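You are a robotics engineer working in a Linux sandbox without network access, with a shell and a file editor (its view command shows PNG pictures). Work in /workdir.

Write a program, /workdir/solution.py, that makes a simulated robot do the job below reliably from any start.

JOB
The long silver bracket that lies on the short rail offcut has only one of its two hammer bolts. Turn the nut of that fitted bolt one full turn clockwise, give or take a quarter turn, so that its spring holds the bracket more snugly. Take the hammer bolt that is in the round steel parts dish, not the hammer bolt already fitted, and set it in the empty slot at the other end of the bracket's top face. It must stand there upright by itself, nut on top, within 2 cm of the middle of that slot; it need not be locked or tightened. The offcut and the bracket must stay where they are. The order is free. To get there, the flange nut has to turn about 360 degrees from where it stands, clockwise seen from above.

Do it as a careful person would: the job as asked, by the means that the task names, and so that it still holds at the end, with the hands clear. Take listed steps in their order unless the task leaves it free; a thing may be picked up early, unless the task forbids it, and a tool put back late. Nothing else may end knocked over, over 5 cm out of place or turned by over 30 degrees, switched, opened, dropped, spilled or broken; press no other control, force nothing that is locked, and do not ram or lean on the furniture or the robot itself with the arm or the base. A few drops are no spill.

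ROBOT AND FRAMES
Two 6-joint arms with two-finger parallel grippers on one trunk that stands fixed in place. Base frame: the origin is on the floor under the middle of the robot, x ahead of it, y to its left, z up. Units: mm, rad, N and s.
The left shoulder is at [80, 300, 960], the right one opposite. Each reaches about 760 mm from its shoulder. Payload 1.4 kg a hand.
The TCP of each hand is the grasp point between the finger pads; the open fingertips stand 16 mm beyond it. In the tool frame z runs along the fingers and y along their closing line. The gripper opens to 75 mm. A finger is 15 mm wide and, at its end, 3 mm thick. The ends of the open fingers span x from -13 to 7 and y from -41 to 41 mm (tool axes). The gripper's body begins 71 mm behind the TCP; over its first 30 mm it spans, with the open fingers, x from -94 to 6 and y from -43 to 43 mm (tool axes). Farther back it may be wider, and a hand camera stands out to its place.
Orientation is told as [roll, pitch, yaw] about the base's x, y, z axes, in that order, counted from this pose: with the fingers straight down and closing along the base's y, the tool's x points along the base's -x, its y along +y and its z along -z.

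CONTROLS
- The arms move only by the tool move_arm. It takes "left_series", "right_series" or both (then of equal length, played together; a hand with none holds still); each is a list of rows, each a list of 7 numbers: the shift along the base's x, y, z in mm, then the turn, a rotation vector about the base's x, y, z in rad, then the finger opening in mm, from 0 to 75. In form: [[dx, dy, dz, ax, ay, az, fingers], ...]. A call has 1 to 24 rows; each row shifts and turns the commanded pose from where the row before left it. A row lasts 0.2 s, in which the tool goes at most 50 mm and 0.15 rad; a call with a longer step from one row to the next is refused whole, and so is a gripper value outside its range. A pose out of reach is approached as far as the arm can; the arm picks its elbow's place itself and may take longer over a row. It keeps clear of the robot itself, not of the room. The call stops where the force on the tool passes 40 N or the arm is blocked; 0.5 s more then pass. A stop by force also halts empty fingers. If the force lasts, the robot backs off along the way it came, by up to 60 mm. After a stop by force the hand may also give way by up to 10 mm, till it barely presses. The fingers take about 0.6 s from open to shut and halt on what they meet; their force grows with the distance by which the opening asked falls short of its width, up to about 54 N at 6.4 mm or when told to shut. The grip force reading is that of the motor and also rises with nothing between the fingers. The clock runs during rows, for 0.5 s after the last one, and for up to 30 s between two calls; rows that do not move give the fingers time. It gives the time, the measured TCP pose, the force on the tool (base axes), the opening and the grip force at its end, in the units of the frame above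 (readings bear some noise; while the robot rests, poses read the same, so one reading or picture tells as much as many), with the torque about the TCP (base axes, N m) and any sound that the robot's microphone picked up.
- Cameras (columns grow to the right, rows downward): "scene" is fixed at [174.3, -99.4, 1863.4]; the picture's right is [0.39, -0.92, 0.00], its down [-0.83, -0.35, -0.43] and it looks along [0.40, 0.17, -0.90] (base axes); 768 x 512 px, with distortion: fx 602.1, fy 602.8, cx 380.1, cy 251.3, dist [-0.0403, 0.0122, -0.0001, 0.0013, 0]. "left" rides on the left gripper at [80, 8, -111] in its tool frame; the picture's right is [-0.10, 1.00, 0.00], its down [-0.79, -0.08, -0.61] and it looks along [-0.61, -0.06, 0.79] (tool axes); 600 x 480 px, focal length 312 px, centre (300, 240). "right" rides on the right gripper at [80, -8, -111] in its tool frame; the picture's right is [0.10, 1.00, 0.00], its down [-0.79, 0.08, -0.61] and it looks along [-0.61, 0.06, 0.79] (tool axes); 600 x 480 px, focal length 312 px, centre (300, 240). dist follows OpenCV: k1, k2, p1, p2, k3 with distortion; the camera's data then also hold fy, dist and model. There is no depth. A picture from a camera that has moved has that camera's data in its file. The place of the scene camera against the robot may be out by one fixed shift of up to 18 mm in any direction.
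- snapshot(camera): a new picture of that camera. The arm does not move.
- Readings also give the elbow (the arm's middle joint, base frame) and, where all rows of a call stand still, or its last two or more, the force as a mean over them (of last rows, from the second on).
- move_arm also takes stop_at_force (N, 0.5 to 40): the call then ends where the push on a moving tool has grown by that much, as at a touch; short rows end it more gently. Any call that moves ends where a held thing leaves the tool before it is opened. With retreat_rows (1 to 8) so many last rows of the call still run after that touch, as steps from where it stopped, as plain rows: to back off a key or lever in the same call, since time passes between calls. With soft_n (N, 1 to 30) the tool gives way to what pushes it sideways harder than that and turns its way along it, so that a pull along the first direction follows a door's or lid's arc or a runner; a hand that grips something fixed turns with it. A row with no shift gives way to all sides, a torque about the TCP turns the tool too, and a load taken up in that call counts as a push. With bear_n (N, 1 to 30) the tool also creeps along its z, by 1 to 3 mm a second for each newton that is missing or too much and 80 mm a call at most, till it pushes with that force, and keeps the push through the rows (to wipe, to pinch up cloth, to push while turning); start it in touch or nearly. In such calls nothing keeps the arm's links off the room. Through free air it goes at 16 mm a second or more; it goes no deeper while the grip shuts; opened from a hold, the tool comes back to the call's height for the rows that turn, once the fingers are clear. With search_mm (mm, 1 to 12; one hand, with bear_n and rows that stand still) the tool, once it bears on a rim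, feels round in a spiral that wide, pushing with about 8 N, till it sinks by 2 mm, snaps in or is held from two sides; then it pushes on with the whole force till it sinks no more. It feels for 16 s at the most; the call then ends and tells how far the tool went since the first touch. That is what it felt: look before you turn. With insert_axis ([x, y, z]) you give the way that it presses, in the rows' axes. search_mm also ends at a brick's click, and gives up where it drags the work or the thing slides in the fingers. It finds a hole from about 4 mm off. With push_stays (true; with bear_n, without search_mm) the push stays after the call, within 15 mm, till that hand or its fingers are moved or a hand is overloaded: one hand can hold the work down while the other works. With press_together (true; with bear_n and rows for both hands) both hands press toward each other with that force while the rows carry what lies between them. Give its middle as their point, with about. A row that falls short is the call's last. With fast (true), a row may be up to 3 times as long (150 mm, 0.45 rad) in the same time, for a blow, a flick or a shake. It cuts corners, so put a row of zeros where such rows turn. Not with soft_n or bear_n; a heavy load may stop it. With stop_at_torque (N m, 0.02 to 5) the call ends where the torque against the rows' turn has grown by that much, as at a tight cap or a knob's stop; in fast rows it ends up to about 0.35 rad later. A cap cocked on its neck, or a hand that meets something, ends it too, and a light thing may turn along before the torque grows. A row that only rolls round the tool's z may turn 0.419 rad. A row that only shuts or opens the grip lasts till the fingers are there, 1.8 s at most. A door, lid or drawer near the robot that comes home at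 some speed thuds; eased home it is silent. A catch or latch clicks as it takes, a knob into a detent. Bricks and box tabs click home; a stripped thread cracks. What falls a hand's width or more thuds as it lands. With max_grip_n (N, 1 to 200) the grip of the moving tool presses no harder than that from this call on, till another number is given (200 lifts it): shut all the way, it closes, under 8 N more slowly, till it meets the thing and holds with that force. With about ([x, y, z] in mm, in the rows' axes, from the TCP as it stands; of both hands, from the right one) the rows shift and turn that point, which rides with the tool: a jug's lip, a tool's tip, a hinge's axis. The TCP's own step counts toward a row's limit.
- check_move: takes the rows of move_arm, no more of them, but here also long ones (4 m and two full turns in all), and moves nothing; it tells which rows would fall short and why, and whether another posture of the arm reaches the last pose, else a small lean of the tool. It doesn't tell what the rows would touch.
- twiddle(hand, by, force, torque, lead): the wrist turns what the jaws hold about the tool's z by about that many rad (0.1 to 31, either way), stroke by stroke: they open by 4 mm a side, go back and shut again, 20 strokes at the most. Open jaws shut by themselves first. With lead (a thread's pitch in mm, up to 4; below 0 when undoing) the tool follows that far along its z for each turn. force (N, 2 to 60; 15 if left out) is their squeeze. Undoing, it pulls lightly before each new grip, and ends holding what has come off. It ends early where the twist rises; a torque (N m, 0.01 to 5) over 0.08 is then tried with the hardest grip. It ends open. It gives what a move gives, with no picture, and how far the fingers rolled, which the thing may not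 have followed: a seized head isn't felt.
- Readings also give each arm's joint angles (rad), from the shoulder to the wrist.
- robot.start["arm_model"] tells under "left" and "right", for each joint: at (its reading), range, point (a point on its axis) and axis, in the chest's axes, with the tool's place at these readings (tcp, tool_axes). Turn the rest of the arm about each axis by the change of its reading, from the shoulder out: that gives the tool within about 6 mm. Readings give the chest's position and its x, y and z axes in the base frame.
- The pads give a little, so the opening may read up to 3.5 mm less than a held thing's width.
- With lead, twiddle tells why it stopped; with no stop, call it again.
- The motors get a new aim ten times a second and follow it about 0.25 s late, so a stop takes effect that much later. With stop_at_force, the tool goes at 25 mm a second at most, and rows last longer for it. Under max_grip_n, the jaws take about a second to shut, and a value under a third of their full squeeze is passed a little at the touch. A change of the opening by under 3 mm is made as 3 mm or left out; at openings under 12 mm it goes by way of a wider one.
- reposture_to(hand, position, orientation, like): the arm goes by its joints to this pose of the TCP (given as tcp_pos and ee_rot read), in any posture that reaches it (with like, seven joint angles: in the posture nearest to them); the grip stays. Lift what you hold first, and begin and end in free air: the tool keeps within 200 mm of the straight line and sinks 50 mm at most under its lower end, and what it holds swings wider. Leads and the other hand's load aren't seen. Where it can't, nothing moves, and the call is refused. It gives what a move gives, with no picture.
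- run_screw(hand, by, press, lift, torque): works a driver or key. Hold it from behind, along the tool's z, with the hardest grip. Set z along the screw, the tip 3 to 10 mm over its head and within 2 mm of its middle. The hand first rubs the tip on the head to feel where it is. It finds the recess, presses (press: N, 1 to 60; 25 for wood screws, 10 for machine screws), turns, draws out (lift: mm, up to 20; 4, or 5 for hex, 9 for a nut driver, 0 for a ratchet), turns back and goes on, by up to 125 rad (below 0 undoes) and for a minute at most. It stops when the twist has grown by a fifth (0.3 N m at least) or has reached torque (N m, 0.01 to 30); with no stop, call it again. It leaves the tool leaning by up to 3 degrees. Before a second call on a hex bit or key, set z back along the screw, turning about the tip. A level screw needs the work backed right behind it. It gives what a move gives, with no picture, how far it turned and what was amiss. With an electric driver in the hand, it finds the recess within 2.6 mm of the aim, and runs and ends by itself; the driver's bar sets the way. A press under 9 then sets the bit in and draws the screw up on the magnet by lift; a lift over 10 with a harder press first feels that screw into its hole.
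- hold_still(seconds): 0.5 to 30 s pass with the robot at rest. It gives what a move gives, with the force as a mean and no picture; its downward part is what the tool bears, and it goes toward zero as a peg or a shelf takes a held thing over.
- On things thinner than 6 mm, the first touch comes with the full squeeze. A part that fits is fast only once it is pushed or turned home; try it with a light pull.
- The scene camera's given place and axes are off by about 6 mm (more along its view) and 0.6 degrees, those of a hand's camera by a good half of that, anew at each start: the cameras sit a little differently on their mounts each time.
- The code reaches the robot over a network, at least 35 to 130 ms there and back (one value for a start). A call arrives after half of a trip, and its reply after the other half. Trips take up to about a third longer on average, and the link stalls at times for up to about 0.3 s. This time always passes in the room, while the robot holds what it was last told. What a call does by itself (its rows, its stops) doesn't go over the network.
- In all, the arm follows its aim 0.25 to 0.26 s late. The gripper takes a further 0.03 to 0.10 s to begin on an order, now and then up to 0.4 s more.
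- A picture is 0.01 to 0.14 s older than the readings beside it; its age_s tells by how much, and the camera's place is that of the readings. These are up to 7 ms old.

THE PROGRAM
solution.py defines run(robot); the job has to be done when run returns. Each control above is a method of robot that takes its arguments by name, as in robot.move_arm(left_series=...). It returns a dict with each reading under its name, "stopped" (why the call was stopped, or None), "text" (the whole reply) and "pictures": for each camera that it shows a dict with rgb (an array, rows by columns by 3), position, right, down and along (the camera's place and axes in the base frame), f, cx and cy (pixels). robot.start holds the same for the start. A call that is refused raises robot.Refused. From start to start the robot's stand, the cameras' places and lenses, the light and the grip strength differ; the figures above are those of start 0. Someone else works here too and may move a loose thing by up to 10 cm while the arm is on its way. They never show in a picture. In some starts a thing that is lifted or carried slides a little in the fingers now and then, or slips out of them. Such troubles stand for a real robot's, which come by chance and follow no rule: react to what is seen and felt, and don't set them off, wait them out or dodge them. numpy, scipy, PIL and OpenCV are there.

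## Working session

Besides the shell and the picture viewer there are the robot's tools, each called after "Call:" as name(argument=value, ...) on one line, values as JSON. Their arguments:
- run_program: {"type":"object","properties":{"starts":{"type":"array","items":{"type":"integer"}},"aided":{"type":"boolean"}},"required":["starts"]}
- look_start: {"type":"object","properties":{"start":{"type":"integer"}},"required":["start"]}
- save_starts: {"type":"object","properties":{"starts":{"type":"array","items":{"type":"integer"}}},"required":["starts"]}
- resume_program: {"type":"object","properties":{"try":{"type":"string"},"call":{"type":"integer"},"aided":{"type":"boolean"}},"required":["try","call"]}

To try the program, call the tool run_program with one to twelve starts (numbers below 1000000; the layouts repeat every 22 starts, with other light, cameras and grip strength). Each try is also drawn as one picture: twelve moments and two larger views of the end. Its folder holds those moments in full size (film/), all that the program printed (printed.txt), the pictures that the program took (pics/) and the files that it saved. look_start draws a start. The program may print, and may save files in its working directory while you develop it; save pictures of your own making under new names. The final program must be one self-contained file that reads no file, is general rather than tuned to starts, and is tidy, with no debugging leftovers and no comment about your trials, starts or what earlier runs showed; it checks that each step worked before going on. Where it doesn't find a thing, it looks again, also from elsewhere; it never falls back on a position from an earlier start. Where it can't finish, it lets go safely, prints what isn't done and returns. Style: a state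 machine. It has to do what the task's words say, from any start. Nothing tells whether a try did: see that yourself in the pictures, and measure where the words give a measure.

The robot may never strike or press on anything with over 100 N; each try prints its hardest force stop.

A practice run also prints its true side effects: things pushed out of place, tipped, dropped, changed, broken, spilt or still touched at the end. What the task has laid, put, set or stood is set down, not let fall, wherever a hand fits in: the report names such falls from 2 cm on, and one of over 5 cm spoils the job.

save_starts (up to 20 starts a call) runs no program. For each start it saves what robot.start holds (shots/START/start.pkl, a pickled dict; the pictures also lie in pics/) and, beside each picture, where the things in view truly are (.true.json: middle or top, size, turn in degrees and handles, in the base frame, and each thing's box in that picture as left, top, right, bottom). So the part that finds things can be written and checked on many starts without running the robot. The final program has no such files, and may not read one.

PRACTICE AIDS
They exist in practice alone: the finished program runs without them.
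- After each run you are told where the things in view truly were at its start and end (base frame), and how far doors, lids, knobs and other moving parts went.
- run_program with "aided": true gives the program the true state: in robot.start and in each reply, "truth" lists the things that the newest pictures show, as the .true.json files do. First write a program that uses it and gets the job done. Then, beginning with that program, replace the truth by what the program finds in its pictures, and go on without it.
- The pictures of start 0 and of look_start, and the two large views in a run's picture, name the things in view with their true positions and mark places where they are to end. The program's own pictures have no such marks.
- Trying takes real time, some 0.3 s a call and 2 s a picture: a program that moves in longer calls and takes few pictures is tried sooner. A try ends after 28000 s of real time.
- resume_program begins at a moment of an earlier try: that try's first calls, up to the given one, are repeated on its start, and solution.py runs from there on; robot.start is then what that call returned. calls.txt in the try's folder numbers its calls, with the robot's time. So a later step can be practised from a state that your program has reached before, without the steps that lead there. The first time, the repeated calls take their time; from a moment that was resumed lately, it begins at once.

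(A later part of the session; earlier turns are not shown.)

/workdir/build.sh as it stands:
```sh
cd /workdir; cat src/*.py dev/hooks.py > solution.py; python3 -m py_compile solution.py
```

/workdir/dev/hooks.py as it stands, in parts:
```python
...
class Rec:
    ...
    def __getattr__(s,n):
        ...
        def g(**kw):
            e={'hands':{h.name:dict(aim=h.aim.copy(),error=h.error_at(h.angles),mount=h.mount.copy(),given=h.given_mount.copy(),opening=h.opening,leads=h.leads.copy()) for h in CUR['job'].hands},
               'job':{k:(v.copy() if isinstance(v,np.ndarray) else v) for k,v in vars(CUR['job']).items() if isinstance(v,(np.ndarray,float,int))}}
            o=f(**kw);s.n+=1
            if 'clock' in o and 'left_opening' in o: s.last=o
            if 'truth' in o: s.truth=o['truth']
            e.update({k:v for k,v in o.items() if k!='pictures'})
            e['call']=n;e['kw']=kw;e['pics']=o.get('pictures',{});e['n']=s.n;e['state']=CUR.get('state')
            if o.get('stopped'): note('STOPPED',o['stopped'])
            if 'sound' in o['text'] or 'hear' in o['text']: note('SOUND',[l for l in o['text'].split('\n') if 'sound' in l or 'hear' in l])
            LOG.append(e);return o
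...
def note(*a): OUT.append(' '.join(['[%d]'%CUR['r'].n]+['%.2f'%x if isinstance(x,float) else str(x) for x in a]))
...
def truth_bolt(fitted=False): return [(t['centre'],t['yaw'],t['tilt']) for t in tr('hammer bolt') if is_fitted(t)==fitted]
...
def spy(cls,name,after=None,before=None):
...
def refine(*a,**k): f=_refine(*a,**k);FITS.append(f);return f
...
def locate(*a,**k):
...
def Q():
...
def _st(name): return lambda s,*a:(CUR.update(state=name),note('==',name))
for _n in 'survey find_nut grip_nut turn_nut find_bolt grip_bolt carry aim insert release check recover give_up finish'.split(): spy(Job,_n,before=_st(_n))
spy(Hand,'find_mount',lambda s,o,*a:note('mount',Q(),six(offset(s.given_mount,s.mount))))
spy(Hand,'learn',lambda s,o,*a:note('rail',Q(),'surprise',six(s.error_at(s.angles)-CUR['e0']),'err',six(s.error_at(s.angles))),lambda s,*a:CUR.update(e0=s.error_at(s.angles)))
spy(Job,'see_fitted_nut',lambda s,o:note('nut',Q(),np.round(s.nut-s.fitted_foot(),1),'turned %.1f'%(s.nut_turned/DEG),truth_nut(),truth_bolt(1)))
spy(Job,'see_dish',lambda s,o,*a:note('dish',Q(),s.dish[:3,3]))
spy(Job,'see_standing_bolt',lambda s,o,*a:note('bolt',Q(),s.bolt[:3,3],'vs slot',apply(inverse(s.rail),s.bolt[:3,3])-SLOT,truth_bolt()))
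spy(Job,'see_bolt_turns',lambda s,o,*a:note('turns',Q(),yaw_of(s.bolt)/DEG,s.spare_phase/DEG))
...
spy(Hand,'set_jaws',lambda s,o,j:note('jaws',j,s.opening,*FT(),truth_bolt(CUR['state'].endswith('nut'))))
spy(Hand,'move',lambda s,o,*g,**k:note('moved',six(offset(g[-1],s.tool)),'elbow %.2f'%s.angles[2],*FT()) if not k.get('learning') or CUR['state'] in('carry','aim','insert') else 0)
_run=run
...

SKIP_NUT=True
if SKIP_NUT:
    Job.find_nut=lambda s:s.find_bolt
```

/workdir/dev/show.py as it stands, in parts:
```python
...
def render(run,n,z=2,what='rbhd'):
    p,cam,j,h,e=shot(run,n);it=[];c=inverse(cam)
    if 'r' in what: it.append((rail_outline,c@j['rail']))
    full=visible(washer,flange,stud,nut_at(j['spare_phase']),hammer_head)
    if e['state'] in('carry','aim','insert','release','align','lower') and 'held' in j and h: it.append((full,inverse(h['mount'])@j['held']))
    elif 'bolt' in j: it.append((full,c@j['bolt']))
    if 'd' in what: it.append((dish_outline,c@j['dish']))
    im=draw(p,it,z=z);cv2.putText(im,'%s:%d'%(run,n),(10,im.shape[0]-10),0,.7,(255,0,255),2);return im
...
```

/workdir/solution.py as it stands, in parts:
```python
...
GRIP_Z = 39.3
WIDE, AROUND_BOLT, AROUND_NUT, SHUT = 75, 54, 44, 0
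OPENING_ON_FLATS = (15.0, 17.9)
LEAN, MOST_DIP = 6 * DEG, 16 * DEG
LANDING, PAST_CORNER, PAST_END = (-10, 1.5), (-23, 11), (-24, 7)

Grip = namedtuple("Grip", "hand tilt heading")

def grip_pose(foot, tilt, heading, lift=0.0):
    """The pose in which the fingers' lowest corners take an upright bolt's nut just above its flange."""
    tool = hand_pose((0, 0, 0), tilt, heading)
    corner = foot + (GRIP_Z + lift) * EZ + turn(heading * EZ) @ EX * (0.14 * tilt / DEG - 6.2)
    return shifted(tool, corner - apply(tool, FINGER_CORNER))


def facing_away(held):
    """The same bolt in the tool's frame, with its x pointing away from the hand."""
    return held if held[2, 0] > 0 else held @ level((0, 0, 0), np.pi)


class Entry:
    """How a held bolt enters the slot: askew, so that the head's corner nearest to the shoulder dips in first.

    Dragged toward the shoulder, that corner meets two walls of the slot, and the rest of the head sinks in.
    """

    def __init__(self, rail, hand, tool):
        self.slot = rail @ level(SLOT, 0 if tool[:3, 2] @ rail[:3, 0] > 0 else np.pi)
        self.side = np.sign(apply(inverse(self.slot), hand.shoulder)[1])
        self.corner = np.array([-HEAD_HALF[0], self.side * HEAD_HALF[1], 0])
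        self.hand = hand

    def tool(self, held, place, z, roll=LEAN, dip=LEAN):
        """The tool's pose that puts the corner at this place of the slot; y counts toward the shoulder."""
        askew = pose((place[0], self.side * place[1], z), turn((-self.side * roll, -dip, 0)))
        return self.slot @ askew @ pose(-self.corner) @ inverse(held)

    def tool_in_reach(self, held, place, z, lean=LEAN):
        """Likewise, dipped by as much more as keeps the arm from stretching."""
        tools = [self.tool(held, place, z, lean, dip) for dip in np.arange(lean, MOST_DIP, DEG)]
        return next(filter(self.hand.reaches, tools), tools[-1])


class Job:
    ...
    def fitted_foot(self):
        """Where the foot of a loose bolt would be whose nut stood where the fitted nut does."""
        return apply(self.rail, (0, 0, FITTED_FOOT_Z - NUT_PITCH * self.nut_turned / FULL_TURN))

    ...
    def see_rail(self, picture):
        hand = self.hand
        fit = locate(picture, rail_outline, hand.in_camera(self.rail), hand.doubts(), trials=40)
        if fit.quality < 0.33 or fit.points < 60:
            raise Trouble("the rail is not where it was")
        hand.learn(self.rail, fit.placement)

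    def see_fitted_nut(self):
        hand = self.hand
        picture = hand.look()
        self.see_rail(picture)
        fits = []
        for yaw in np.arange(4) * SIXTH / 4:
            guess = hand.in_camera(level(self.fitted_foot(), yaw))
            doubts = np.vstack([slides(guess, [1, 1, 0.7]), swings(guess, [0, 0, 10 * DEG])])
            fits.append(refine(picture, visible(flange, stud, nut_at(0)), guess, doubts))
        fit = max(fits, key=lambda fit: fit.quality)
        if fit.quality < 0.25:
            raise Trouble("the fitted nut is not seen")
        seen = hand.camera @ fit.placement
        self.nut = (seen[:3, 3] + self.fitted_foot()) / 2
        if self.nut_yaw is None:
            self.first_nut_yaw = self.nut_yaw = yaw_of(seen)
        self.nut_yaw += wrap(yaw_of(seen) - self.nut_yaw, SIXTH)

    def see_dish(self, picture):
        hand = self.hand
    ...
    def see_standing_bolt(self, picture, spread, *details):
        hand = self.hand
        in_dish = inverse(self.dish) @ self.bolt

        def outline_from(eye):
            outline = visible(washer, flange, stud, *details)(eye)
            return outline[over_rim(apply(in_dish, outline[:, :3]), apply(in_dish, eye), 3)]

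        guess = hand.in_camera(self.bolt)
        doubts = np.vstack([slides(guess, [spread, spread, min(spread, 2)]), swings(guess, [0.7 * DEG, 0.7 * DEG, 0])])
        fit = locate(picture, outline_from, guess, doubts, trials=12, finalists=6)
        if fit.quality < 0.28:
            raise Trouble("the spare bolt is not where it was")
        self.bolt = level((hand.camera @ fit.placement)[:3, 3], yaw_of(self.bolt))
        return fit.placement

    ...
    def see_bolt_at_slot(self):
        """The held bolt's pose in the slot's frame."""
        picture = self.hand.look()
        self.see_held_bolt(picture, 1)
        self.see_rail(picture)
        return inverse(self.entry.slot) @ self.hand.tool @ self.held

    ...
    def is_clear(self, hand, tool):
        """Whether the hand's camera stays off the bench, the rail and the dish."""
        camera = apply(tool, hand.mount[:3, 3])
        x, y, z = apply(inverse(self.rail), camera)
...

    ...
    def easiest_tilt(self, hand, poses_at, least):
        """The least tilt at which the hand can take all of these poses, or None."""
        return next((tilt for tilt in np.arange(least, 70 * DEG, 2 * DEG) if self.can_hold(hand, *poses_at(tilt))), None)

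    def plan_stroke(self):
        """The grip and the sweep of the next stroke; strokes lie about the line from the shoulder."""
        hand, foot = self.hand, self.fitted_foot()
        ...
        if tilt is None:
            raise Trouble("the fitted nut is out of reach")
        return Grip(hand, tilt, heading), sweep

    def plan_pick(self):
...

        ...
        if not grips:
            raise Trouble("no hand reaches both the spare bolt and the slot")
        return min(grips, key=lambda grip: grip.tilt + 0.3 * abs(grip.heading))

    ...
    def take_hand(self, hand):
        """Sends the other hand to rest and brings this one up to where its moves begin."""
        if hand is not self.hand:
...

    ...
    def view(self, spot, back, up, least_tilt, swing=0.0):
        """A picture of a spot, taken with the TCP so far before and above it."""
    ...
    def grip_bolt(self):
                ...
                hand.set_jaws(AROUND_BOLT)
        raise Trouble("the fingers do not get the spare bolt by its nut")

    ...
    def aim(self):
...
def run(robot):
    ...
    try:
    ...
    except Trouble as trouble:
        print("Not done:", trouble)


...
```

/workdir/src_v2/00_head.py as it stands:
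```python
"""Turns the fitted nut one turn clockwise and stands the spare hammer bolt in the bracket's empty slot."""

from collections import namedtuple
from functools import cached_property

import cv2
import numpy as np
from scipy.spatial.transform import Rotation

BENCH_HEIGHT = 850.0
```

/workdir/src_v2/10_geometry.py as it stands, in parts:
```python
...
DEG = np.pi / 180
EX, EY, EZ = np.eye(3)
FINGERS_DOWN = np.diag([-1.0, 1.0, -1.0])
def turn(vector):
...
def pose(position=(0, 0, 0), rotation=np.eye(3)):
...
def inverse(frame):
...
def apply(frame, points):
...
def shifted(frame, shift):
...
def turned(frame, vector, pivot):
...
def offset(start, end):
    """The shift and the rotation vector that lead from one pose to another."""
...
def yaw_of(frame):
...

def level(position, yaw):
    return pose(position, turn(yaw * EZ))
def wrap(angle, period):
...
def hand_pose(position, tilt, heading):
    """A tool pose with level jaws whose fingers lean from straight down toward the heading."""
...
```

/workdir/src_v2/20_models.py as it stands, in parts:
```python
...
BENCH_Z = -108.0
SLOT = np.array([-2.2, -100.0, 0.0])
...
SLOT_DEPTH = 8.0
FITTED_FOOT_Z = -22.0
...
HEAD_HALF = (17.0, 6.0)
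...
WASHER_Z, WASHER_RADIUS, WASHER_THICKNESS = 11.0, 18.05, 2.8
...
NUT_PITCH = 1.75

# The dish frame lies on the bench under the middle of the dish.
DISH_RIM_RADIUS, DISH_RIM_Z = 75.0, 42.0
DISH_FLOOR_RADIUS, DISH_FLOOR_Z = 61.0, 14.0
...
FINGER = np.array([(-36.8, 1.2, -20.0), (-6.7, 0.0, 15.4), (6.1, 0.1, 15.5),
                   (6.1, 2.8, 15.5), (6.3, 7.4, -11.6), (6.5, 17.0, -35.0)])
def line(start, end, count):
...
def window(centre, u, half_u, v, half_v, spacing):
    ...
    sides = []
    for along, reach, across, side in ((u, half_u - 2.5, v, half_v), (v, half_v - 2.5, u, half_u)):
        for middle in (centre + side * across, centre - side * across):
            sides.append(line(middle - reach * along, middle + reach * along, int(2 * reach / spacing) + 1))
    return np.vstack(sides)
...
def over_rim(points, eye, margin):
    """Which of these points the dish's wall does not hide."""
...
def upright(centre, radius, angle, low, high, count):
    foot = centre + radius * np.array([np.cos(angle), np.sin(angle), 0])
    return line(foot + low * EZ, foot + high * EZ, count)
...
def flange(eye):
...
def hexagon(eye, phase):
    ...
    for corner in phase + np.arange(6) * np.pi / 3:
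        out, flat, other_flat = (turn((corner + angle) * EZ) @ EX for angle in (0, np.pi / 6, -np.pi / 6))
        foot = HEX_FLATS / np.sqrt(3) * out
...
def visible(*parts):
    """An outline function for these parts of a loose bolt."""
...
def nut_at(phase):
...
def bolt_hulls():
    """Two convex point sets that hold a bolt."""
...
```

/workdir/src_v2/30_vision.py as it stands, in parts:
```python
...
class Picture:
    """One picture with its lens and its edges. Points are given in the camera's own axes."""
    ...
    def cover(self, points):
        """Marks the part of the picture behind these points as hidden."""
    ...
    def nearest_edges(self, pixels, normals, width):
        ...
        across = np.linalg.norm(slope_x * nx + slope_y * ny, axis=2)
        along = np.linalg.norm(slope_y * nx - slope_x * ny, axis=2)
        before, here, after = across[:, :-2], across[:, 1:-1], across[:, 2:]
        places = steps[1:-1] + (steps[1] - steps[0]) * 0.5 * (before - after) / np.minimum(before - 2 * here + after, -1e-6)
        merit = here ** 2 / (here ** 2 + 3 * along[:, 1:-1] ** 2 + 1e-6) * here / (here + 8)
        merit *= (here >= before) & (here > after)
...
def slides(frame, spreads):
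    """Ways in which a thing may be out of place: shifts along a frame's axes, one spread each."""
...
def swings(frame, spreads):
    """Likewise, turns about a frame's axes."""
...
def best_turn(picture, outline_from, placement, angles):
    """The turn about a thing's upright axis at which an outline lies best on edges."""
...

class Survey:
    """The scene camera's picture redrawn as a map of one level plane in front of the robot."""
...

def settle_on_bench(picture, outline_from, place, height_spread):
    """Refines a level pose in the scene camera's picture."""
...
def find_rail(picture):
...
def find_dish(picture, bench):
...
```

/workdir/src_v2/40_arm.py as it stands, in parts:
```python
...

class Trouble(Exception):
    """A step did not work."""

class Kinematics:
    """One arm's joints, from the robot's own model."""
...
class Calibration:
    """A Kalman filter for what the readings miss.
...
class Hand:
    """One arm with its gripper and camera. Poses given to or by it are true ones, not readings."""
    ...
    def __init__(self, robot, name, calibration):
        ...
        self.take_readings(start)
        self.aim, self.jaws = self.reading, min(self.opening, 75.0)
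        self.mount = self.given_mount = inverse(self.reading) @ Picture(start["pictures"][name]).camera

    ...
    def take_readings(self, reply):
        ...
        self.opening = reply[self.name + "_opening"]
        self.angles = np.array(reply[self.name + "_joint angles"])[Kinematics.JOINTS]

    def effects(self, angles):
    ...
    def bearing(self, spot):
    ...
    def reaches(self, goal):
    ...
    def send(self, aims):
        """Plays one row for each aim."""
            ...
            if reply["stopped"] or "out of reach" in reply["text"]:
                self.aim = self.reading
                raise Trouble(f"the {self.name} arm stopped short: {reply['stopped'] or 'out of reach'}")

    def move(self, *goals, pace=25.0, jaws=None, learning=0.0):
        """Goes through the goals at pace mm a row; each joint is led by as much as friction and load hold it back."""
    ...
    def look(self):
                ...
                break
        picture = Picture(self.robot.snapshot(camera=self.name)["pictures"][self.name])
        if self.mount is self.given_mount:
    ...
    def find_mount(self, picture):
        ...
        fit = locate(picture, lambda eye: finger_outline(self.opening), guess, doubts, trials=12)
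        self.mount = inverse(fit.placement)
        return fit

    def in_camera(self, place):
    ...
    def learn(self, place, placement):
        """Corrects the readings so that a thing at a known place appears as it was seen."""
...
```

```bash
cd /workdir && cat > src/50_job.py <<'E'
# ---------------------------------------------------------------------------
# The job
# ---------------------------------------------------------------------------

TURN_NUT = "turning the fitted nut one turn clockwise"
SET_BOLT = "standing the spare bolt in the empty slot"
MOST_TROUBLES = 6

FULL_TURN, SIXTH = 2 * np.pi, np.pi / 3
FINGER_CORNER = FINGER[2] * (1, 0, 1)
GRIP_Z = 39.3
WIDE, AROUND_BOLT, AROUND_NUT, SHUT = 75, 54, 44, 0
OPENING_ON_FLATS, OPENING_ON_NOTHING = (15.0, 17.9), 6.0

Grip = namedtuple("Grip", "hand tilt heading")


def grip_pose(foot, tilt, heading, lift=0.0):
    """The pose in which the fingers' lowest corners take an upright bolt's nut just above its flange."""
    tool = hand_pose((0, 0, 0), tilt, heading)
    corner = foot + (GRIP_Z + lift) * EZ + along(heading) * (0.14 * tilt / DEG - 6.2)
    return shifted(tool, corner - apply(tool, FINGER_CORNER))


def facing_away(held):
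    """The same bolt in the tool's frame, with its x pointing away from the hand."""
    return held if held[2, 0] > 0 else held @ level((0, 0, 0), np.pi)


class Entry:
    """How a held bolt enters the slot: askew, so that the head's corner nearest to the shoulder dips in first.

    Dragged toward the shoulder, that corner meets two walls of the slot. The soft arm gives way, and the
    head sinks in as it is levelled. Places are the corner's, along the slot and across it toward the shoulder.
    """

    LEAN, MOST_DIP = 6 * DEG, 16 * DEG
    BEFORE, LANDING, PAST_CORNER, PAST_END = (-35, 0), (-10, 1.5), (-24, 11), (-27, 7)

    def __init__(self, rail, hand, tool):
        self.hand = hand
        self.slot = rail @ level(SLOT, 0 if tool[:3, 2] @ rail[:3, 0] > 0 else np.pi)
        self.side = np.sign(apply(inverse(self.slot), hand.shoulder)[1])
        self.corner = np.array([-HEAD_HALF[0], self.side * HEAD_HALF[1], 0])

    def tool(self, held, place, z, roll, dip):
        askew = pose((place[0], self.side * place[1], z), turn((-self.side * roll, -dip, 0)))
        return self.slot @ askew @ pose(-self.corner) @ inverse(held)

    def tool_in_reach(self, held, place, z, lean=LEAN):
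        """The tool's pose for a place of the corner, dipped by as much more as keeps the arm from stretching."""
        tools = [self.tool(held, place, z, lean, dip) for dip in np.arange(lean, self.MOST_DIP, DEG)]
        return next(filter(self.hand.reaches, tools), tools[-1])


class Job:
    """What is known of the work, and the states that do it."""

    def __init__(self, robot):
        self.robot = robot
        calibration = Calibration()
        self.hands = [Hand(robot, name, calibration) for name in ("left", "right")]
        self.hand = None
        self.task, self.open_tasks, self.troubles = TURN_NUT, [TURN_NUT, SET_BOLT], Counter()
        self.rail = self.dish = None
        # The fitted nut: where its bolt's foot would be, its yaw in the rail's frame, and the next stroke.
        self.nut = self.first_nut_yaw = self.nut_yaw = None
        self.sweep = 0.0
        # The spare bolt: its pose standing and in the tool's frame, and its nut's turn against its head.
        self.bolt = self.held = self.grip = self.entry = None
        self.spare_phase = 0.0

    @property
    def nut_turned(self):
        return 0.0 if self.nut_yaw is None else self.first_nut_yaw - self.nut_yaw

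    @property
    def nut_heading(self):
        return yaw_of(self.rail) + self.nut_yaw

    @property
    def fitted_foot(self):
        """Where the foot of a loose bolt would be whose nut stood where the fitted nut does."""
        return apply(self.rail, (0, 0, FITTED_FOOT_Z - NUT_PITCH * self.nut_turned / FULL_TURN))

    @property
    def spare_foot(self):
        """Where the foot of an upright bolt would be whose nut stood where the spare bolt's does."""
        return apply(self.bolt, GRIP_Z * EZ) - GRIP_Z * EZ

    def from_slot(self, bolt):
        return apply(inverse(self.rail), bolt[:3, 3]) - SLOT

    def is_on_flats(self):
        return OPENING_ON_FLATS[0] < self.hand.opening < OPENING_ON_FLATS[1]

    # --- Looking

    def see_scene(self):
        """Places the rail and the dish roughly, and tells whether both were clear to see."""
        picture = Picture(self.robot.snapshot(camera="scene")["pictures"]["scene"])
        rail = find_rail(picture)
        if self.rail is None or np.linalg.norm(apply(rail.placement, SLOT) - apply(self.rail, SLOT)) > 8:
            self.rail = rail.placement
        dish = find_dish(picture, self.rail[2, 3] + BENCH_Z)
        self.dish = dish.placement
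        return min(rail.quality, dish.quality) > 0.38

    def see_rail(self, picture):
        hand = self.hand
        fit = locate(picture, rail_outline, hand.in_camera(self.rail), hand.doubts(), trials=40)
        if fit.quality < 0.33 or fit.points < 60:
            raise NotSeen("the rail")
        hand.learn(self.rail, fit.placement)

    def see_fitted_nut(self):
        hand = self.hand
        picture = hand.look()
        self.see_rail(picture)
        fit = fit_nut(picture, hand.in_camera(pose(self.fitted_foot)), (1, 1, 0.7))
        if fit.quality < 0.25:
            raise NotSeen("the fitted nut")
        seen = hand.camera @ fit.placement
        self.nut = (seen[:3, 3] + self.fitted_foot) / 2
        if self.nut_yaw is None:
            self.first_nut_yaw = self.nut_yaw = 0.0
            self.first_nut_yaw = self.nut_yaw = wrap(yaw_of(seen) - self.nut_heading, SIXTH)
        self.nut_yaw += wrap(yaw_of(seen) - self.nut_heading, SIXTH)

    def see_standing_bolt(self, picture, spreads, *details, lean=0.7 * DEG):
        """Places the spare bolt anew, and gives its placement in the camera."""
        hand = self.hand
        in_dish = inverse(self.dish) @ self.bolt

        def outline_from(eye):
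            outline = visible(washer, flange, stud, *details)(eye)
            return outline[over_rim(apply(in_dish, outline[:, :3]), apply(in_dish, eye), 3)]

        guess = hand.in_camera(self.bolt)
        doubts = np.vstack([slides(guess, spreads), swings(guess, [lean, lean, 0])])
        fit = locate(picture, outline_from, guess, doubts, trials=12, finalists=6)
        if fit.quality < 0.28:
            raise NotSeen("the spare bolt")
        seen = hand.camera @ fit.placement
        self.bolt = seen if lean_of(seen) > 5 * DEG else level(seen[:3, 3], yaw_of(self.bolt))
        return fit.placement

    def see_bolt_in_dish(self, picture):
        hand = self.hand
        guess = hand.in_camera(self.dish)
        doubts = np.vstack([slides(guess, [12, 12, 3]), swings(guess, [DEG, DEG, 0])])
        fit = locate(picture, dish_outline, guess, doubts, trials=20)
        if fit.quality < 0.35:
            raise NotSeen("the dish")
        self.dish = level((hand.camera @ fit.placement)[:3, 3], 0)
        self.bolt = shifted(self.dish, DISH_FLOOR_Z * EZ)
        self.see_standing_bolt(picture, (20, 20, 2))

    def see_bolt_on_bracket(self, picture):
        self.see_rail(picture)
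        self.bolt = self.rail @ pose(SLOT - SLOT_DEPTH / 2 * EZ)
        self.see_standing_bolt(picture, (5, 5, 4), lean=5 * DEG)

    def see_bolt_turns(self, picture):
        """Finds which way the standing bolt's head and nut are turned."""
        placement = self.see_standing_bolt(picture, (4, 4, 2))
        yaw = best_turn(picture, visible(hammer_head), placement, np.arange(-90, 90, 3) * DEG)
        phase = yaw_of(inverse(placement) @ fit_nut(picture, placement, (0.5, 0.5, 0.5)).placement)
        self.bolt = self.bolt @ level((0, 0, 0), yaw)
        self.spare_phase = wrap(phase - yaw, SIXTH)

    def see_held_bolt(self, picture, looseness):
        """Places the bolt in the fingers anew, also if it has slid, and marks it as hiding the view."""
        hand = self.hand
        to_camera = inverse(hand.mount)
        guess, at_nut = to_camera @ self.held, to_camera @ pose(apply(self.held, GRIP_Z * EZ))
        doubts = np.vstack([slides(at_nut, [1, 0.3, 1]), swings(at_nut, np.array([0.7, 1.5, 0.7]) * DEG),
                            swings(guess, [0, 0, DEG])])
        on_rail = inverse(self.rail) @ hand.tool @ self.held

        def outline_from(eye):
            outline = visible(washer, flange, stud, nut_at(self.spare_phase), hammer_head)(eye)
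            x, y, z = apply(on_rail, outline[:, :3]).T
            return outline[(z > 0) | (np.hypot(x - SLOT[0], y - SLOT[1]) > 40)]

        kept, slid = (locate(picture, outline_from, guess, scale * doubts, trials=16, finalists=5) for scale in (looseness, 5))
        fit = slid if slid.quality > 1.2 * kept.quality else kept
        if fit.quality < 0.28:
            raise NotSeen("the bolt in the fingers")
        self.held = hand.mount @ fit.placement
        for hull in bolt_hulls():
            picture.cover(apply(fit.placement, hull))

    def see_bolt_at_slot(self):
        """The held bolt's pose in the slot's frame."""
        picture = self.hand.look()
        self.see_held_bolt(picture, 1)
        self.see_rail(picture)
        return inverse(self.entry.slot) @ self.hand.tool @ self.held

    def seek(self, see, spot, back, up, least_tilt, swing=0.0):
        """Looks at a spot with the TCP so far before and above it; if that fails, from either side and higher up."""
        hand, failure = self.hand, Trouble(f"the {self.hand.name} hand gets no view of the work")
        for aside, higher in ((0, 0), (-18 * DEG, 15), (18 * DEG, 30)):
            heading = hand.bearing(spot) + swing + aside
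            place = spot - back * along(heading) + (up + higher) * EZ
            tilt = self.easiest_tilt(hand, lambda tilt: [hand_pose(place, tilt, heading)], least_tilt)
            if tilt is not None:
                hand.move(hand_pose(place, tilt, heading))
                try:
                    return see(hand.look())
                except NotSeen as trouble:
                    failure = trouble
        raise failure

    # --- Planning

    def is_clear(self, hand, tool):
        """Whether the hand's camera stays off the bench, the rail and the dish."""
        camera = apply(tool, hand.mount[:3, 3])
        x, y, z = apply(inverse(self.rail), camera)
        to_rail = np.linalg.norm(np.maximum([abs(x + 4) - 54, abs(y) - 150, z], 0))
        to_bolt = np.linalg.norm(np.maximum([np.hypot(x, y) - WASHER_RADIUS, z - 30], 0))
        u, v, w = apply(inverse(self.dish), camera)
        to_dish = np.linalg.norm(np.maximum([np.hypot(u, v) - DISH_RIM_RADIUS, w - DISH_RIM_Z], 0))
        return min(to_rail, to_bolt, to_dish, z - BENCH_Z) > 30

    def can_hold(self, hand, *tools):
        return all(self.is_clear(hand, tool) and hand.reaches(tool) for tool in tools)

    def easiest_tilt(self, hand, poses_at, least):
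        """The least tilt at which the hand can take all of these poses, or None."""
        return next((tilt for tilt in np.arange(least, 75 * DEG, 2 * DEG) if self.can_hold(hand, *poses_at(tilt))), None)

    def plan_stroke(self):
        """The grip and the sweep of the next stroke; strokes lie about the line from the shoulder."""
        hand, foot = self.hand, self.fitted_foot
        middle = hand.bearing(foot) + 5 * DEG
        heading = middle + SIXTH / 2 + wrap(self.nut_heading - middle - SIXTH / 2, SIXTH)
        sweep = min(heading - middle + SIXTH / 2, FULL_TURN - self.nut_turned)
        tilt = self.easiest_tilt(hand, lambda tilt: [grip_pose(foot, tilt, heading - part) for part in (0, sweep)], 40 * DEG)
        if tilt is None:
            raise Trouble("the fitted nut is out of reach")
        return Grip(hand, tilt, heading), sweep

    def plan_pick(self):
        """The grip on the spare bolt's nut with which one hand gets it into the slot most easily."""
        def poses(hand, tilt, heading):
            grip = grip_pose(self.spare_foot, tilt, heading)
            entry, held = Entry(self.rail, hand, grip), facing_away(inverse(grip) @ self.bolt)
            return grip, shifted(grip, 45 * EZ), entry.tool(held, Entry.LANDING, 7, Entry.LEAN, Entry.LEAN)

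        headings = wrap(yaw_of(self.bolt) + self.spare_phase, SIXTH) + np.arange(-1, 2) * SIXTH
        grips = [Grip(hand, self.easiest_tilt(hand, lambda tilt: poses(hand, tilt, heading), 48 * DEG), heading)
                 for hand in self.hands for heading in headings]
        grips = [grip for grip in grips if grip.tilt is not None]
        if not grips:
            raise Trouble("no hand reaches both the spare bolt and the slot")
        return min(grips, key=lambda grip: grip.tilt + 0.3 * abs(grip.heading))

    # --- Changing hands

    def nearest_hand(self, place):
        return min(self.hands, key=lambda hand: np.linalg.norm(place[:3, 3] - hand.shoulder))

    def take_hand(self, hand):
        """Sends the other hand to rest and brings this one up to where its moves begin."""
        if hand is not self.hand:
            self.rest_hand()
            self.hand = hand
            hand.go_to_rest()

    def rest_hand(self):
        """Draws the open fingers back from the work, and takes the hand up and away."""
        hand = self.hand
        if hand:
            drawn_back = shifted(hand.tool, -40 * hand.tool[:3, 2])
            rise = max(0, self.rail[2, 3] + 80 - drawn_back[2, 3])
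            hand.go_to_rest(drawn_back, shifted(drawn_back, rise * (EZ - along(hand.bearing(hand.tool[:3, 3])))))
            self.hand = None

    # --- States. Each returns the next one.

    def survey(self):
        """Chooses the next task and looks over the bench, if need be again with both arms out of the way."""
        self.rest_hand()
        self.task = next((task for task in self.open_tasks if self.troubles[task] < MOST_TROUBLES), None)
        if self.task is None:
            return self.report
        if not self.see_scene():
            for hand in self.hands:
                hand.go_to_rest()
            self.see_scene()
        if self.task == TURN_NUT:
            return self.find_nut
        return self.check_bolt if self.entry else self.find_bolt

    def find_nut(self):
        self.take_hand(self.nearest_hand(self.rail))
        hand, foot = self.hand, self.fitted_foot
        self.seek(self.see_rail, self.rail[:3, 3], 80, 110, 35 * DEG, 10 * DEG)
        aside = (-20 + 15 * (self.troubles[TURN_NUT] % 3)) * DEG
        hand.move(grip_pose(foot, 42 * DEG, hand.bearing(foot) + aside, 30), pace=20)
        return self.check_nut

    def check_nut(self):
        self.see_fitted_nut()
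        if self.nut_turned < FULL_TURN - 15 * DEG:
            return self.grip_nut
        self.open_tasks.remove(TURN_NUT)
        return self.survey

    def grip_nut(self):
        (hand, tilt, heading), self.sweep = self.plan_stroke()
        hand.move(grip_pose(self.nut, tilt, heading, 4), pace=15, jaws=AROUND_NUT)
        for _ in range(4):
            self.see_fitted_nut()
            heading += wrap(self.nut_heading - 2 * DEG - heading, SIXTH)
            if hand.settle(grip_pose(self.nut, tilt, heading), (2.0, 1.3, 1.3), FINGER_CORNER):
                hand.set_jaws(SHUT)
                if self.is_on_flats():
                    return self.turn_nut
                hand.set_jaws(AROUND_NUT)
        raise Trouble("the fingers do not get the fitted nut by its flats")

    def turn_nut(self):
        """One stroke about the bolt's axis. Jaws that slip over the nut's corners would open wider."""
        hand, start = self.hand, self.hand.tool
        parts = int(self.sweep / (0.6 * SIXTH)) + 1
        for angles in np.split(np.linspace(0, self.sweep, 6 * parts + 1)[1:], parts):
            before = hand.tool
            hand.move(*(turned(start, -angle * EZ, self.nut) for angle in angles), pace=20)
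            step = offset(before, hand.tool)[5]
            if not self.is_on_flats() or step > -0.5 * self.sweep / parts:
                raise Trouble("the fitted nut does not follow the fingers")
            self.nut_yaw += step
        hand.let_go(AROUND_NUT)
        return self.check_nut

    def find_bolt(self):
        self.take_hand(self.nearest_hand(self.dish))
        self.seek(self.see_rail, apply(self.rail, SLOT), 160, 100, 40 * DEG)
        self.seek(self.see_bolt_in_dish, self.dish[:3, 3], 50, 165, 35 * DEG)
        return self.approach_bolt

    def approach_bolt(self):
        self.seek(self.see_bolt_turns, self.spare_foot, 25, 90, 48 * DEG, 8 * DEG)
        hand, tilt, heading = self.grip = self.plan_pick()
        if hand is not self.hand:
            self.take_hand(hand)
            self.seek(self.see_rail, apply(self.rail, SLOT), 160, 100, 40 * DEG)
            hand.move(grip_pose(self.spare_foot - 40 * along(heading), tilt, heading, 130))
        for lift, spread in ((45, 5), (16, 2.5)):
            hand.move(grip_pose(self.spare_foot, tilt, heading, lift), jaws=AROUND_BOLT, pace=10)
            self.see_standing_bolt(hand.look(), (spread, spread, 2), nut_at(self.spare_phase))
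        return self.grip_bolt

    def grip_bolt(self):
        hand, tilt, heading = self.grip
        for _ in range(8):
            hand.settle(grip_pose(self.spare_foot, tilt, heading), (1.8, 1.3, 1.1), FINGER_CORNER)
            self.see_standing_bolt(hand.look(), (1.2, 1.2, 1.2), nut_at(self.spare_phase))
            if hand.is_at(grip_pose(self.spare_foot, tilt, heading), (2.4, 1.8, 1.5), FINGER_CORNER):
                hand.set_jaws(SHUT)
                if self.is_on_flats():
                    return self.lift_bolt
                hand.set_jaws(AROUND_BOLT)
        raise Trouble("the fingers do not get the spare bolt by its nut")

    def lift_bolt(self):
        hand = self.hand
        self.held = facing_away(inverse(hand.tool) @ self.bolt)
        self.held[1, 3] -= apply(self.held, GRIP_Z * EZ)[1]
        self.entry = Entry(self.rail, hand, hand.tool)
        hand.bears_bolt = True
        hand.move(shifted(hand.tool, 45 * EZ), pace=8, learning=0.2)
        self.see_held_bolt(hand.look(), 3)
        return self.carry_bolt

    def carry_bolt(self):
        """Takes the bolt up over the bracket's top, and then before the slot."""
        hand = self.hand
        x, y, z = self.from_slot(hand.tool @ self.held)
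        above = shifted(hand.tool, ((10 if np.hypot(x, y) < 40 else 28) - z) * EZ)
        hand.move(above, self.entry.tool_in_reach(self.held, Entry.BEFORE, 20), pace=15)
        self.see_bolt_at_slot()
        return self.aim_bolt

    def aim_bolt(self):
        hand, entry = self.hand, self.entry
        hover = entry.tool_in_reach(self.held, Entry.LANDING, 7)
        if not self.is_clear(hand, hover):
            raise Trouble("the bolt hangs too far askew in the fingers")
        hand.move(hover, pace=3, learning=0.2)
        self.see_bolt_at_slot()
        hand.settle(entry.tool_in_reach(self.held, Entry.LANDING, 5), (3, 2, 3), apply(self.held, entry.corner), rounds=3)
        return self.insert_bolt

    def insert_bolt(self):
        hand, entry = self.hand, self.entry
        way = [(Entry.LANDING, -6), (Entry.PAST_CORNER, -14), (Entry.PAST_END, -15, 0.0)]
        for _ in range(3):
            hand.move(*(entry.tool_in_reach(self.held, *station) for station in way), pace=2)
            first, last = apply(self.see_bolt_at_slot(), [entry.corner, -entry.corner])[:, 2]
            if max(first, last) < -2.5:
                return self.release_bolt
            if first > -1.5:
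                break
            way = [(Entry.PAST_CORNER, -18), (Entry.PAST_END, -21, 0.0)]
        raise Trouble("the bolt's head does not go into the slot")

    def release_bolt(self):
        hand = self.hand
        hand.let_go(AROUND_BOLT)
        self.held = None
        hand.move(shifted(hand.tool, -45 * hand.tool[:3, 2]), pace=8)
        return self.check_bolt

    def check_bolt(self):
        """The bolt has to stand upright on the floor of the slot; else it is taken again."""
        if self.hand is None:
            self.take_hand(self.entry.hand)
            self.seek(self.see_rail, apply(self.rail, SLOT), 160, 100, 40 * DEG)
        try:
            self.seek(self.see_bolt_on_bracket, apply(self.rail, SLOT), 40, 62, 45 * DEG, -10 * DEG)
        except NotSeen:
            return self.find_bolt
        x, y, z = self.from_slot(self.bolt)
        if np.hypot(x, y) < 10 and z < -SLOT_DEPTH / 2 and lean_of(self.bolt) < 5 * DEG:
            self.open_tasks.remove(SET_BOLT)
            return self.survey
        self.troubles[SET_BOLT] += 1
        return self.approach_bolt if self.troubles[SET_BOLT] < MOST_TROUBLES else self.survey

    def put_bolt_back(self):
        """Stands the bolt in the dish again, to take it anew or to leave it safe."""
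        hand, tilt, heading = self.grip
        floor = shifted(self.dish, DISH_FLOOR_Z * EZ)
        down = floor @ level((0, 0, 0), yaw_of(hand.tool @ self.held)) @ inverse(self.held)
        if not self.can_hold(hand, down):
            down = grip_pose(floor[:3, 3], tilt, heading)
        height = self.from_slot(hand.tool @ self.held)[2]
        hand.move(shifted(hand.tool, max(0, 10 - height) * EZ), shifted(down, (25 - self.from_slot(floor)[2]) * EZ), pace=15)
        hand.move(shifted(down, 15 * EZ), pace=15)
        hand.move(shifted(down, -6 * EZ), pace=2)
        hand.let_go(AROUND_BOLT)
        self.held = self.entry = None
        return self.survey

    def recover(self):
        """With the bolt still in the fingers it is tried again or put back; else all is looked at afresh."""
        hand = self.hand
        if hand:
            hand.wait()
            if self.held is not None and hand.opening > OPENING_ON_NOTHING:
                return self.carry_bolt if self.troubles[SET_BOLT] % 3 and self.troubles[SET_BOLT] < MOST_TROUBLES else self.put_bolt_back
            self.held = None
            hand.let_go(max(hand.jaws, AROUND_BOLT))
        return self.survey

    def report(self):
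        for task in self.open_tasks:
            print("Not done:", task)
        return None

    def after(self, trouble):
        """The state that follows a trouble."""
        print("Trouble:", trouble)
        self.troubles[self.task] += 1
        return self.recover if self.troubles[self.task] < MOST_TROUBLES + 3 else self.report


def run(robot):
    job = Job(robot)
    state = job.survey
    while state:
        try:
            state = state()
        except (Trouble, robot.Refused) as trouble:
            state = job.after(trouble)
E
python3 - <<'E'
p='src/50_job.py';s=open(p).read()
s=s.replace('''        if self.nut_yaw is None:
            self.first_nut_yaw = self.nut_yaw = 0.0
            self.first_nut_yaw = self.nut_yaw = wrap(yaw_of(seen) - self.nut_heading, SIXTH)
        self.nut_yaw += wrap(yaw_of(seen) - self.nut_heading, SIXTH)
''','''        yaw = yaw_of(inverse(self.rail) @ seen)
        if self.nut_yaw is None:
            self.first_nut_yaw = self.nut_yaw = yaw
        self.nut_yaw += wrap(yaw - self.nut_yaw, SIXTH)
''')
open(p,'w').write(s)
p='src/00_head.py';s=open(p).read()
s=s.replace("from collections import namedtuple\n","from collections import Counter, namedtuple\nfrom contextlib import suppress\n")
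open(p,'w').write(s)
p='src/10_geometry.py';s=open(p).read()
s=s.replace('''def level(position, yaw):''','''def lean_of(frame):
    return np.arccos(min(1.0, frame[2, 2]))


def along(heading):
    return np.array([np.cos(heading), np.sin(heading), 0.0])


def level(position, yaw):''')
open(p,'w').write(s)
p='src/20_models.py';s=open(p).read()
s=s.replace("foot = centre + radius * np.array([np.cos(angle), np.sin(angle), 0])","foot = centre + radius * along(angle)")
s=s.replace("(turn((corner + angle) * EZ) @ EX for angle","(along(corner + angle) for angle")
s=s.replace("for along, reach, across, side in","for lengthwise, reach, across, side in").replace("line(middle - reach * along, middle + reach * along,","line(middle - reach * lengthwise, middle + reach * lengthwise,")
open(p,'w').write(s)
p='src/30_vision.py';s=open(p).read()
s=s.replace("along = np.linalg.norm(slope_y * nx","lengthwise = np.linalg.norm(slope_y * nx").replace("3 * along[:, 1:-1]","3 * lengthwise[:, 1:-1]")
s=s.replace('''class Survey:''','''def fit_nut(picture, placement, spreads):
    """Refines the placement of a bolt's nut, whichever way that is turned."""
    guesses = (placement @ level((0, 0, 0), yaw) for yaw in np.arange(0, 60, 15) * DEG)
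    doubts = np.vstack([slides(placement, spreads), swings(placement, [0, 0, 10 * DEG])])
    return max((refine(picture, visible(flange, stud, nut_at(0)), guess, doubts) for guess in guesses), key=lambda fit: fit.quality)


class Survey:''')
open(p,'w').write(s)
p='src/40_arm.py';s=open(p).read()
s=s.replace('''class Kinematics:''','''class NotSeen(Trouble):
    """A picture does not show a thing where it was sought."""

    def __str__(self):
        return f"{self.args[0]} is not seen"


class Kinematics:''')
s=s.replace('''        self.aim, self.jaws = self.reading, min(self.opening, 75.0)
''','''        self.aim, self.aim_is_known, self.jaws = self.reading, True, min(self.opening, WIDE)
''')
s=s.replace('''                self.aim = self.reading
''','''                self.aim, self.aim_is_known = self.reading, False
''')
a=s.index("    def settle");b=s.index("        picture = Picture(self.robot.snapshot")
s=s[:a]+'''    def is_at(self, goal, tolerance, point):
        """Whether a point of the tool lies where the goal has it."""
        return np.linalg.norm((apply(goal, point) - apply(self.tool, point)) / tolerance) < 1

    def settle(self, goal, tolerance, point, rounds=8):
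        """Creeps till the tool is at the goal, and tells whether it is."""
        for _ in range(rounds):
            if not self.is_at(goal, tolerance, point):
                self.move(goal, pace=3, learning=0.2)
        return self.is_at(goal, tolerance, point)

    def set_jaws(self, jaws):
        self.jaws = jaws
        self.send([self.aim] * 3)

    def let_go(self, jaws):
        """Stops pushing and carrying first, so that nothing springs away when the jaws open."""
        self.bears_bolt = False
        with suppress(Trouble):
            self.move(self.tool)
        self.set_jaws(jaws)

    def go_to_rest(self, *by_way_of):
        """Ends wide open. After a stop, the arm is told its pose outright here, in free air."""
        self.move(*by_way_of, self.rest)
        self.set_jaws(WIDE)
        if not self.aim_is_known:
            orientation = Rotation.from_matrix(self.aim[:3, :3] @ FINGERS_DOWN).as_euler("xyz")
            self.take_readings(self.robot.reposture_to(hand=self.name, position=self.aim[:3, 3].tolist(),
                                                       orientation=orientation.tolist(), like=self.posture))
            self.aim_is_known = True

    def wait(self):
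        """Waits till the arm has come to rest."""
        for _ in range(4):
            before = self.reading
            self.take_readings(self.robot.hold_still(seconds=0.5))
            if np.linalg.norm(offset(before, self.reading)[:3]) < 0.5:
                break

    # --- Looking

    def look(self):
        """A new picture, with the gripper's own parts marked as hiding the view."""
        self.wait()
'''+s[b:]
s=s.replace('''        self.angles = np.array(reply[self.name + "_joint angles"])[Kinematics.JOINTS]
''','''        self.posture = list(reply[self.name + "_joint angles"])
        self.angles = np.array(self.posture)[Kinematics.JOINTS]
''')
s=s.replace('''        self.mount = inverse(fit.placement)
        return fit
''','''        if fit.quality < 0.4:
            raise NotSeen(f"the {self.name} gripper")
        self.mount = inverse(fit.placement)
''')
s=s.replace('''class Trouble(Exception):''','''WIDE, AROUND_BOLT, AROUND_NUT, SHUT = 75, 54, 44, 0


class Trouble(Exception):''')
open(p,'w').write(s)
p='src/50_job.py';s=open(p).read()
s=s.replace("WIDE, AROUND_BOLT, AROUND_NUT, SHUT = 75, 54, 44, 0\n","")
open(p,'w').write(s)
p='dev/hooks.py';s=open(p).read()
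s=s.replace("'survey find_nut grip_nut turn_nut find_bolt grip_bolt carry aim insert release check recover give_up finish'","'survey find_nut check_nut grip_nut turn_nut find_bolt approach_bolt grip_bolt lift_bolt carry_bolt aim_bolt insert_bolt release_bolt check_bolt put_bolt_back recover report'")
s=s.replace("in('carry','aim','insert')","in('carry_bolt','aim_bolt','insert_bolt')").replace("s.fitted_foot()","s.fitted_foot")
s=s.replace("spy(Job,'see_dish',lambda s,o,*a:note('dish',Q(),s.dish[:3,3]))","spy(Job,'see_scene',lambda s,o,*a:note('scene',o,Q(),s.rail[:3,3],s.dish[:3,3]))")
s=s.replace("spy(Job,'see_standing_bolt',lambda s,o,*a:note('bolt',Q(),s.bolt[:3,3],'vs slot',apply(inverse(s.rail),s.bolt[:3,3])-SLOT,truth_bolt()))","spy(Job,'see_standing_bolt',lambda s,o,*a,**k:note('bolt',Q(),s.bolt[:3,3],'vs slot',s.from_slot(s.bolt),'lean %.1f'%(lean_of(s.hand.camera@o)/DEG),truth_bolt()),lambda s,*a,**k:FITS and note('before',Q()))")
s=s[:s.index("\nSKIP_NUT")]+'\n'
open(p,'w').write(s)
E
sed -i "s/in('carry','aim','insert','release','align','lower')/in('lift_bolt','carry_bolt','aim_bolt','insert_bolt','put_bolt_back')/" dev/show.py
echo 'cd /workdir; cat src/*.py dev/hooks.py $1 > solution.py; python3 -m py_compile solution.py' > build.sh
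cat > dev/skip.py <<'E'
_i=Job.__init__
def _init(s,r): _i(s,r);s.open_tasks.remove(TURN_NUT)
Job.__init__=_init
E
sh build.sh; python3 -m pyflakes solution.py 2>&1 | head
```

```text
python3.13: No module named pyflakes
```

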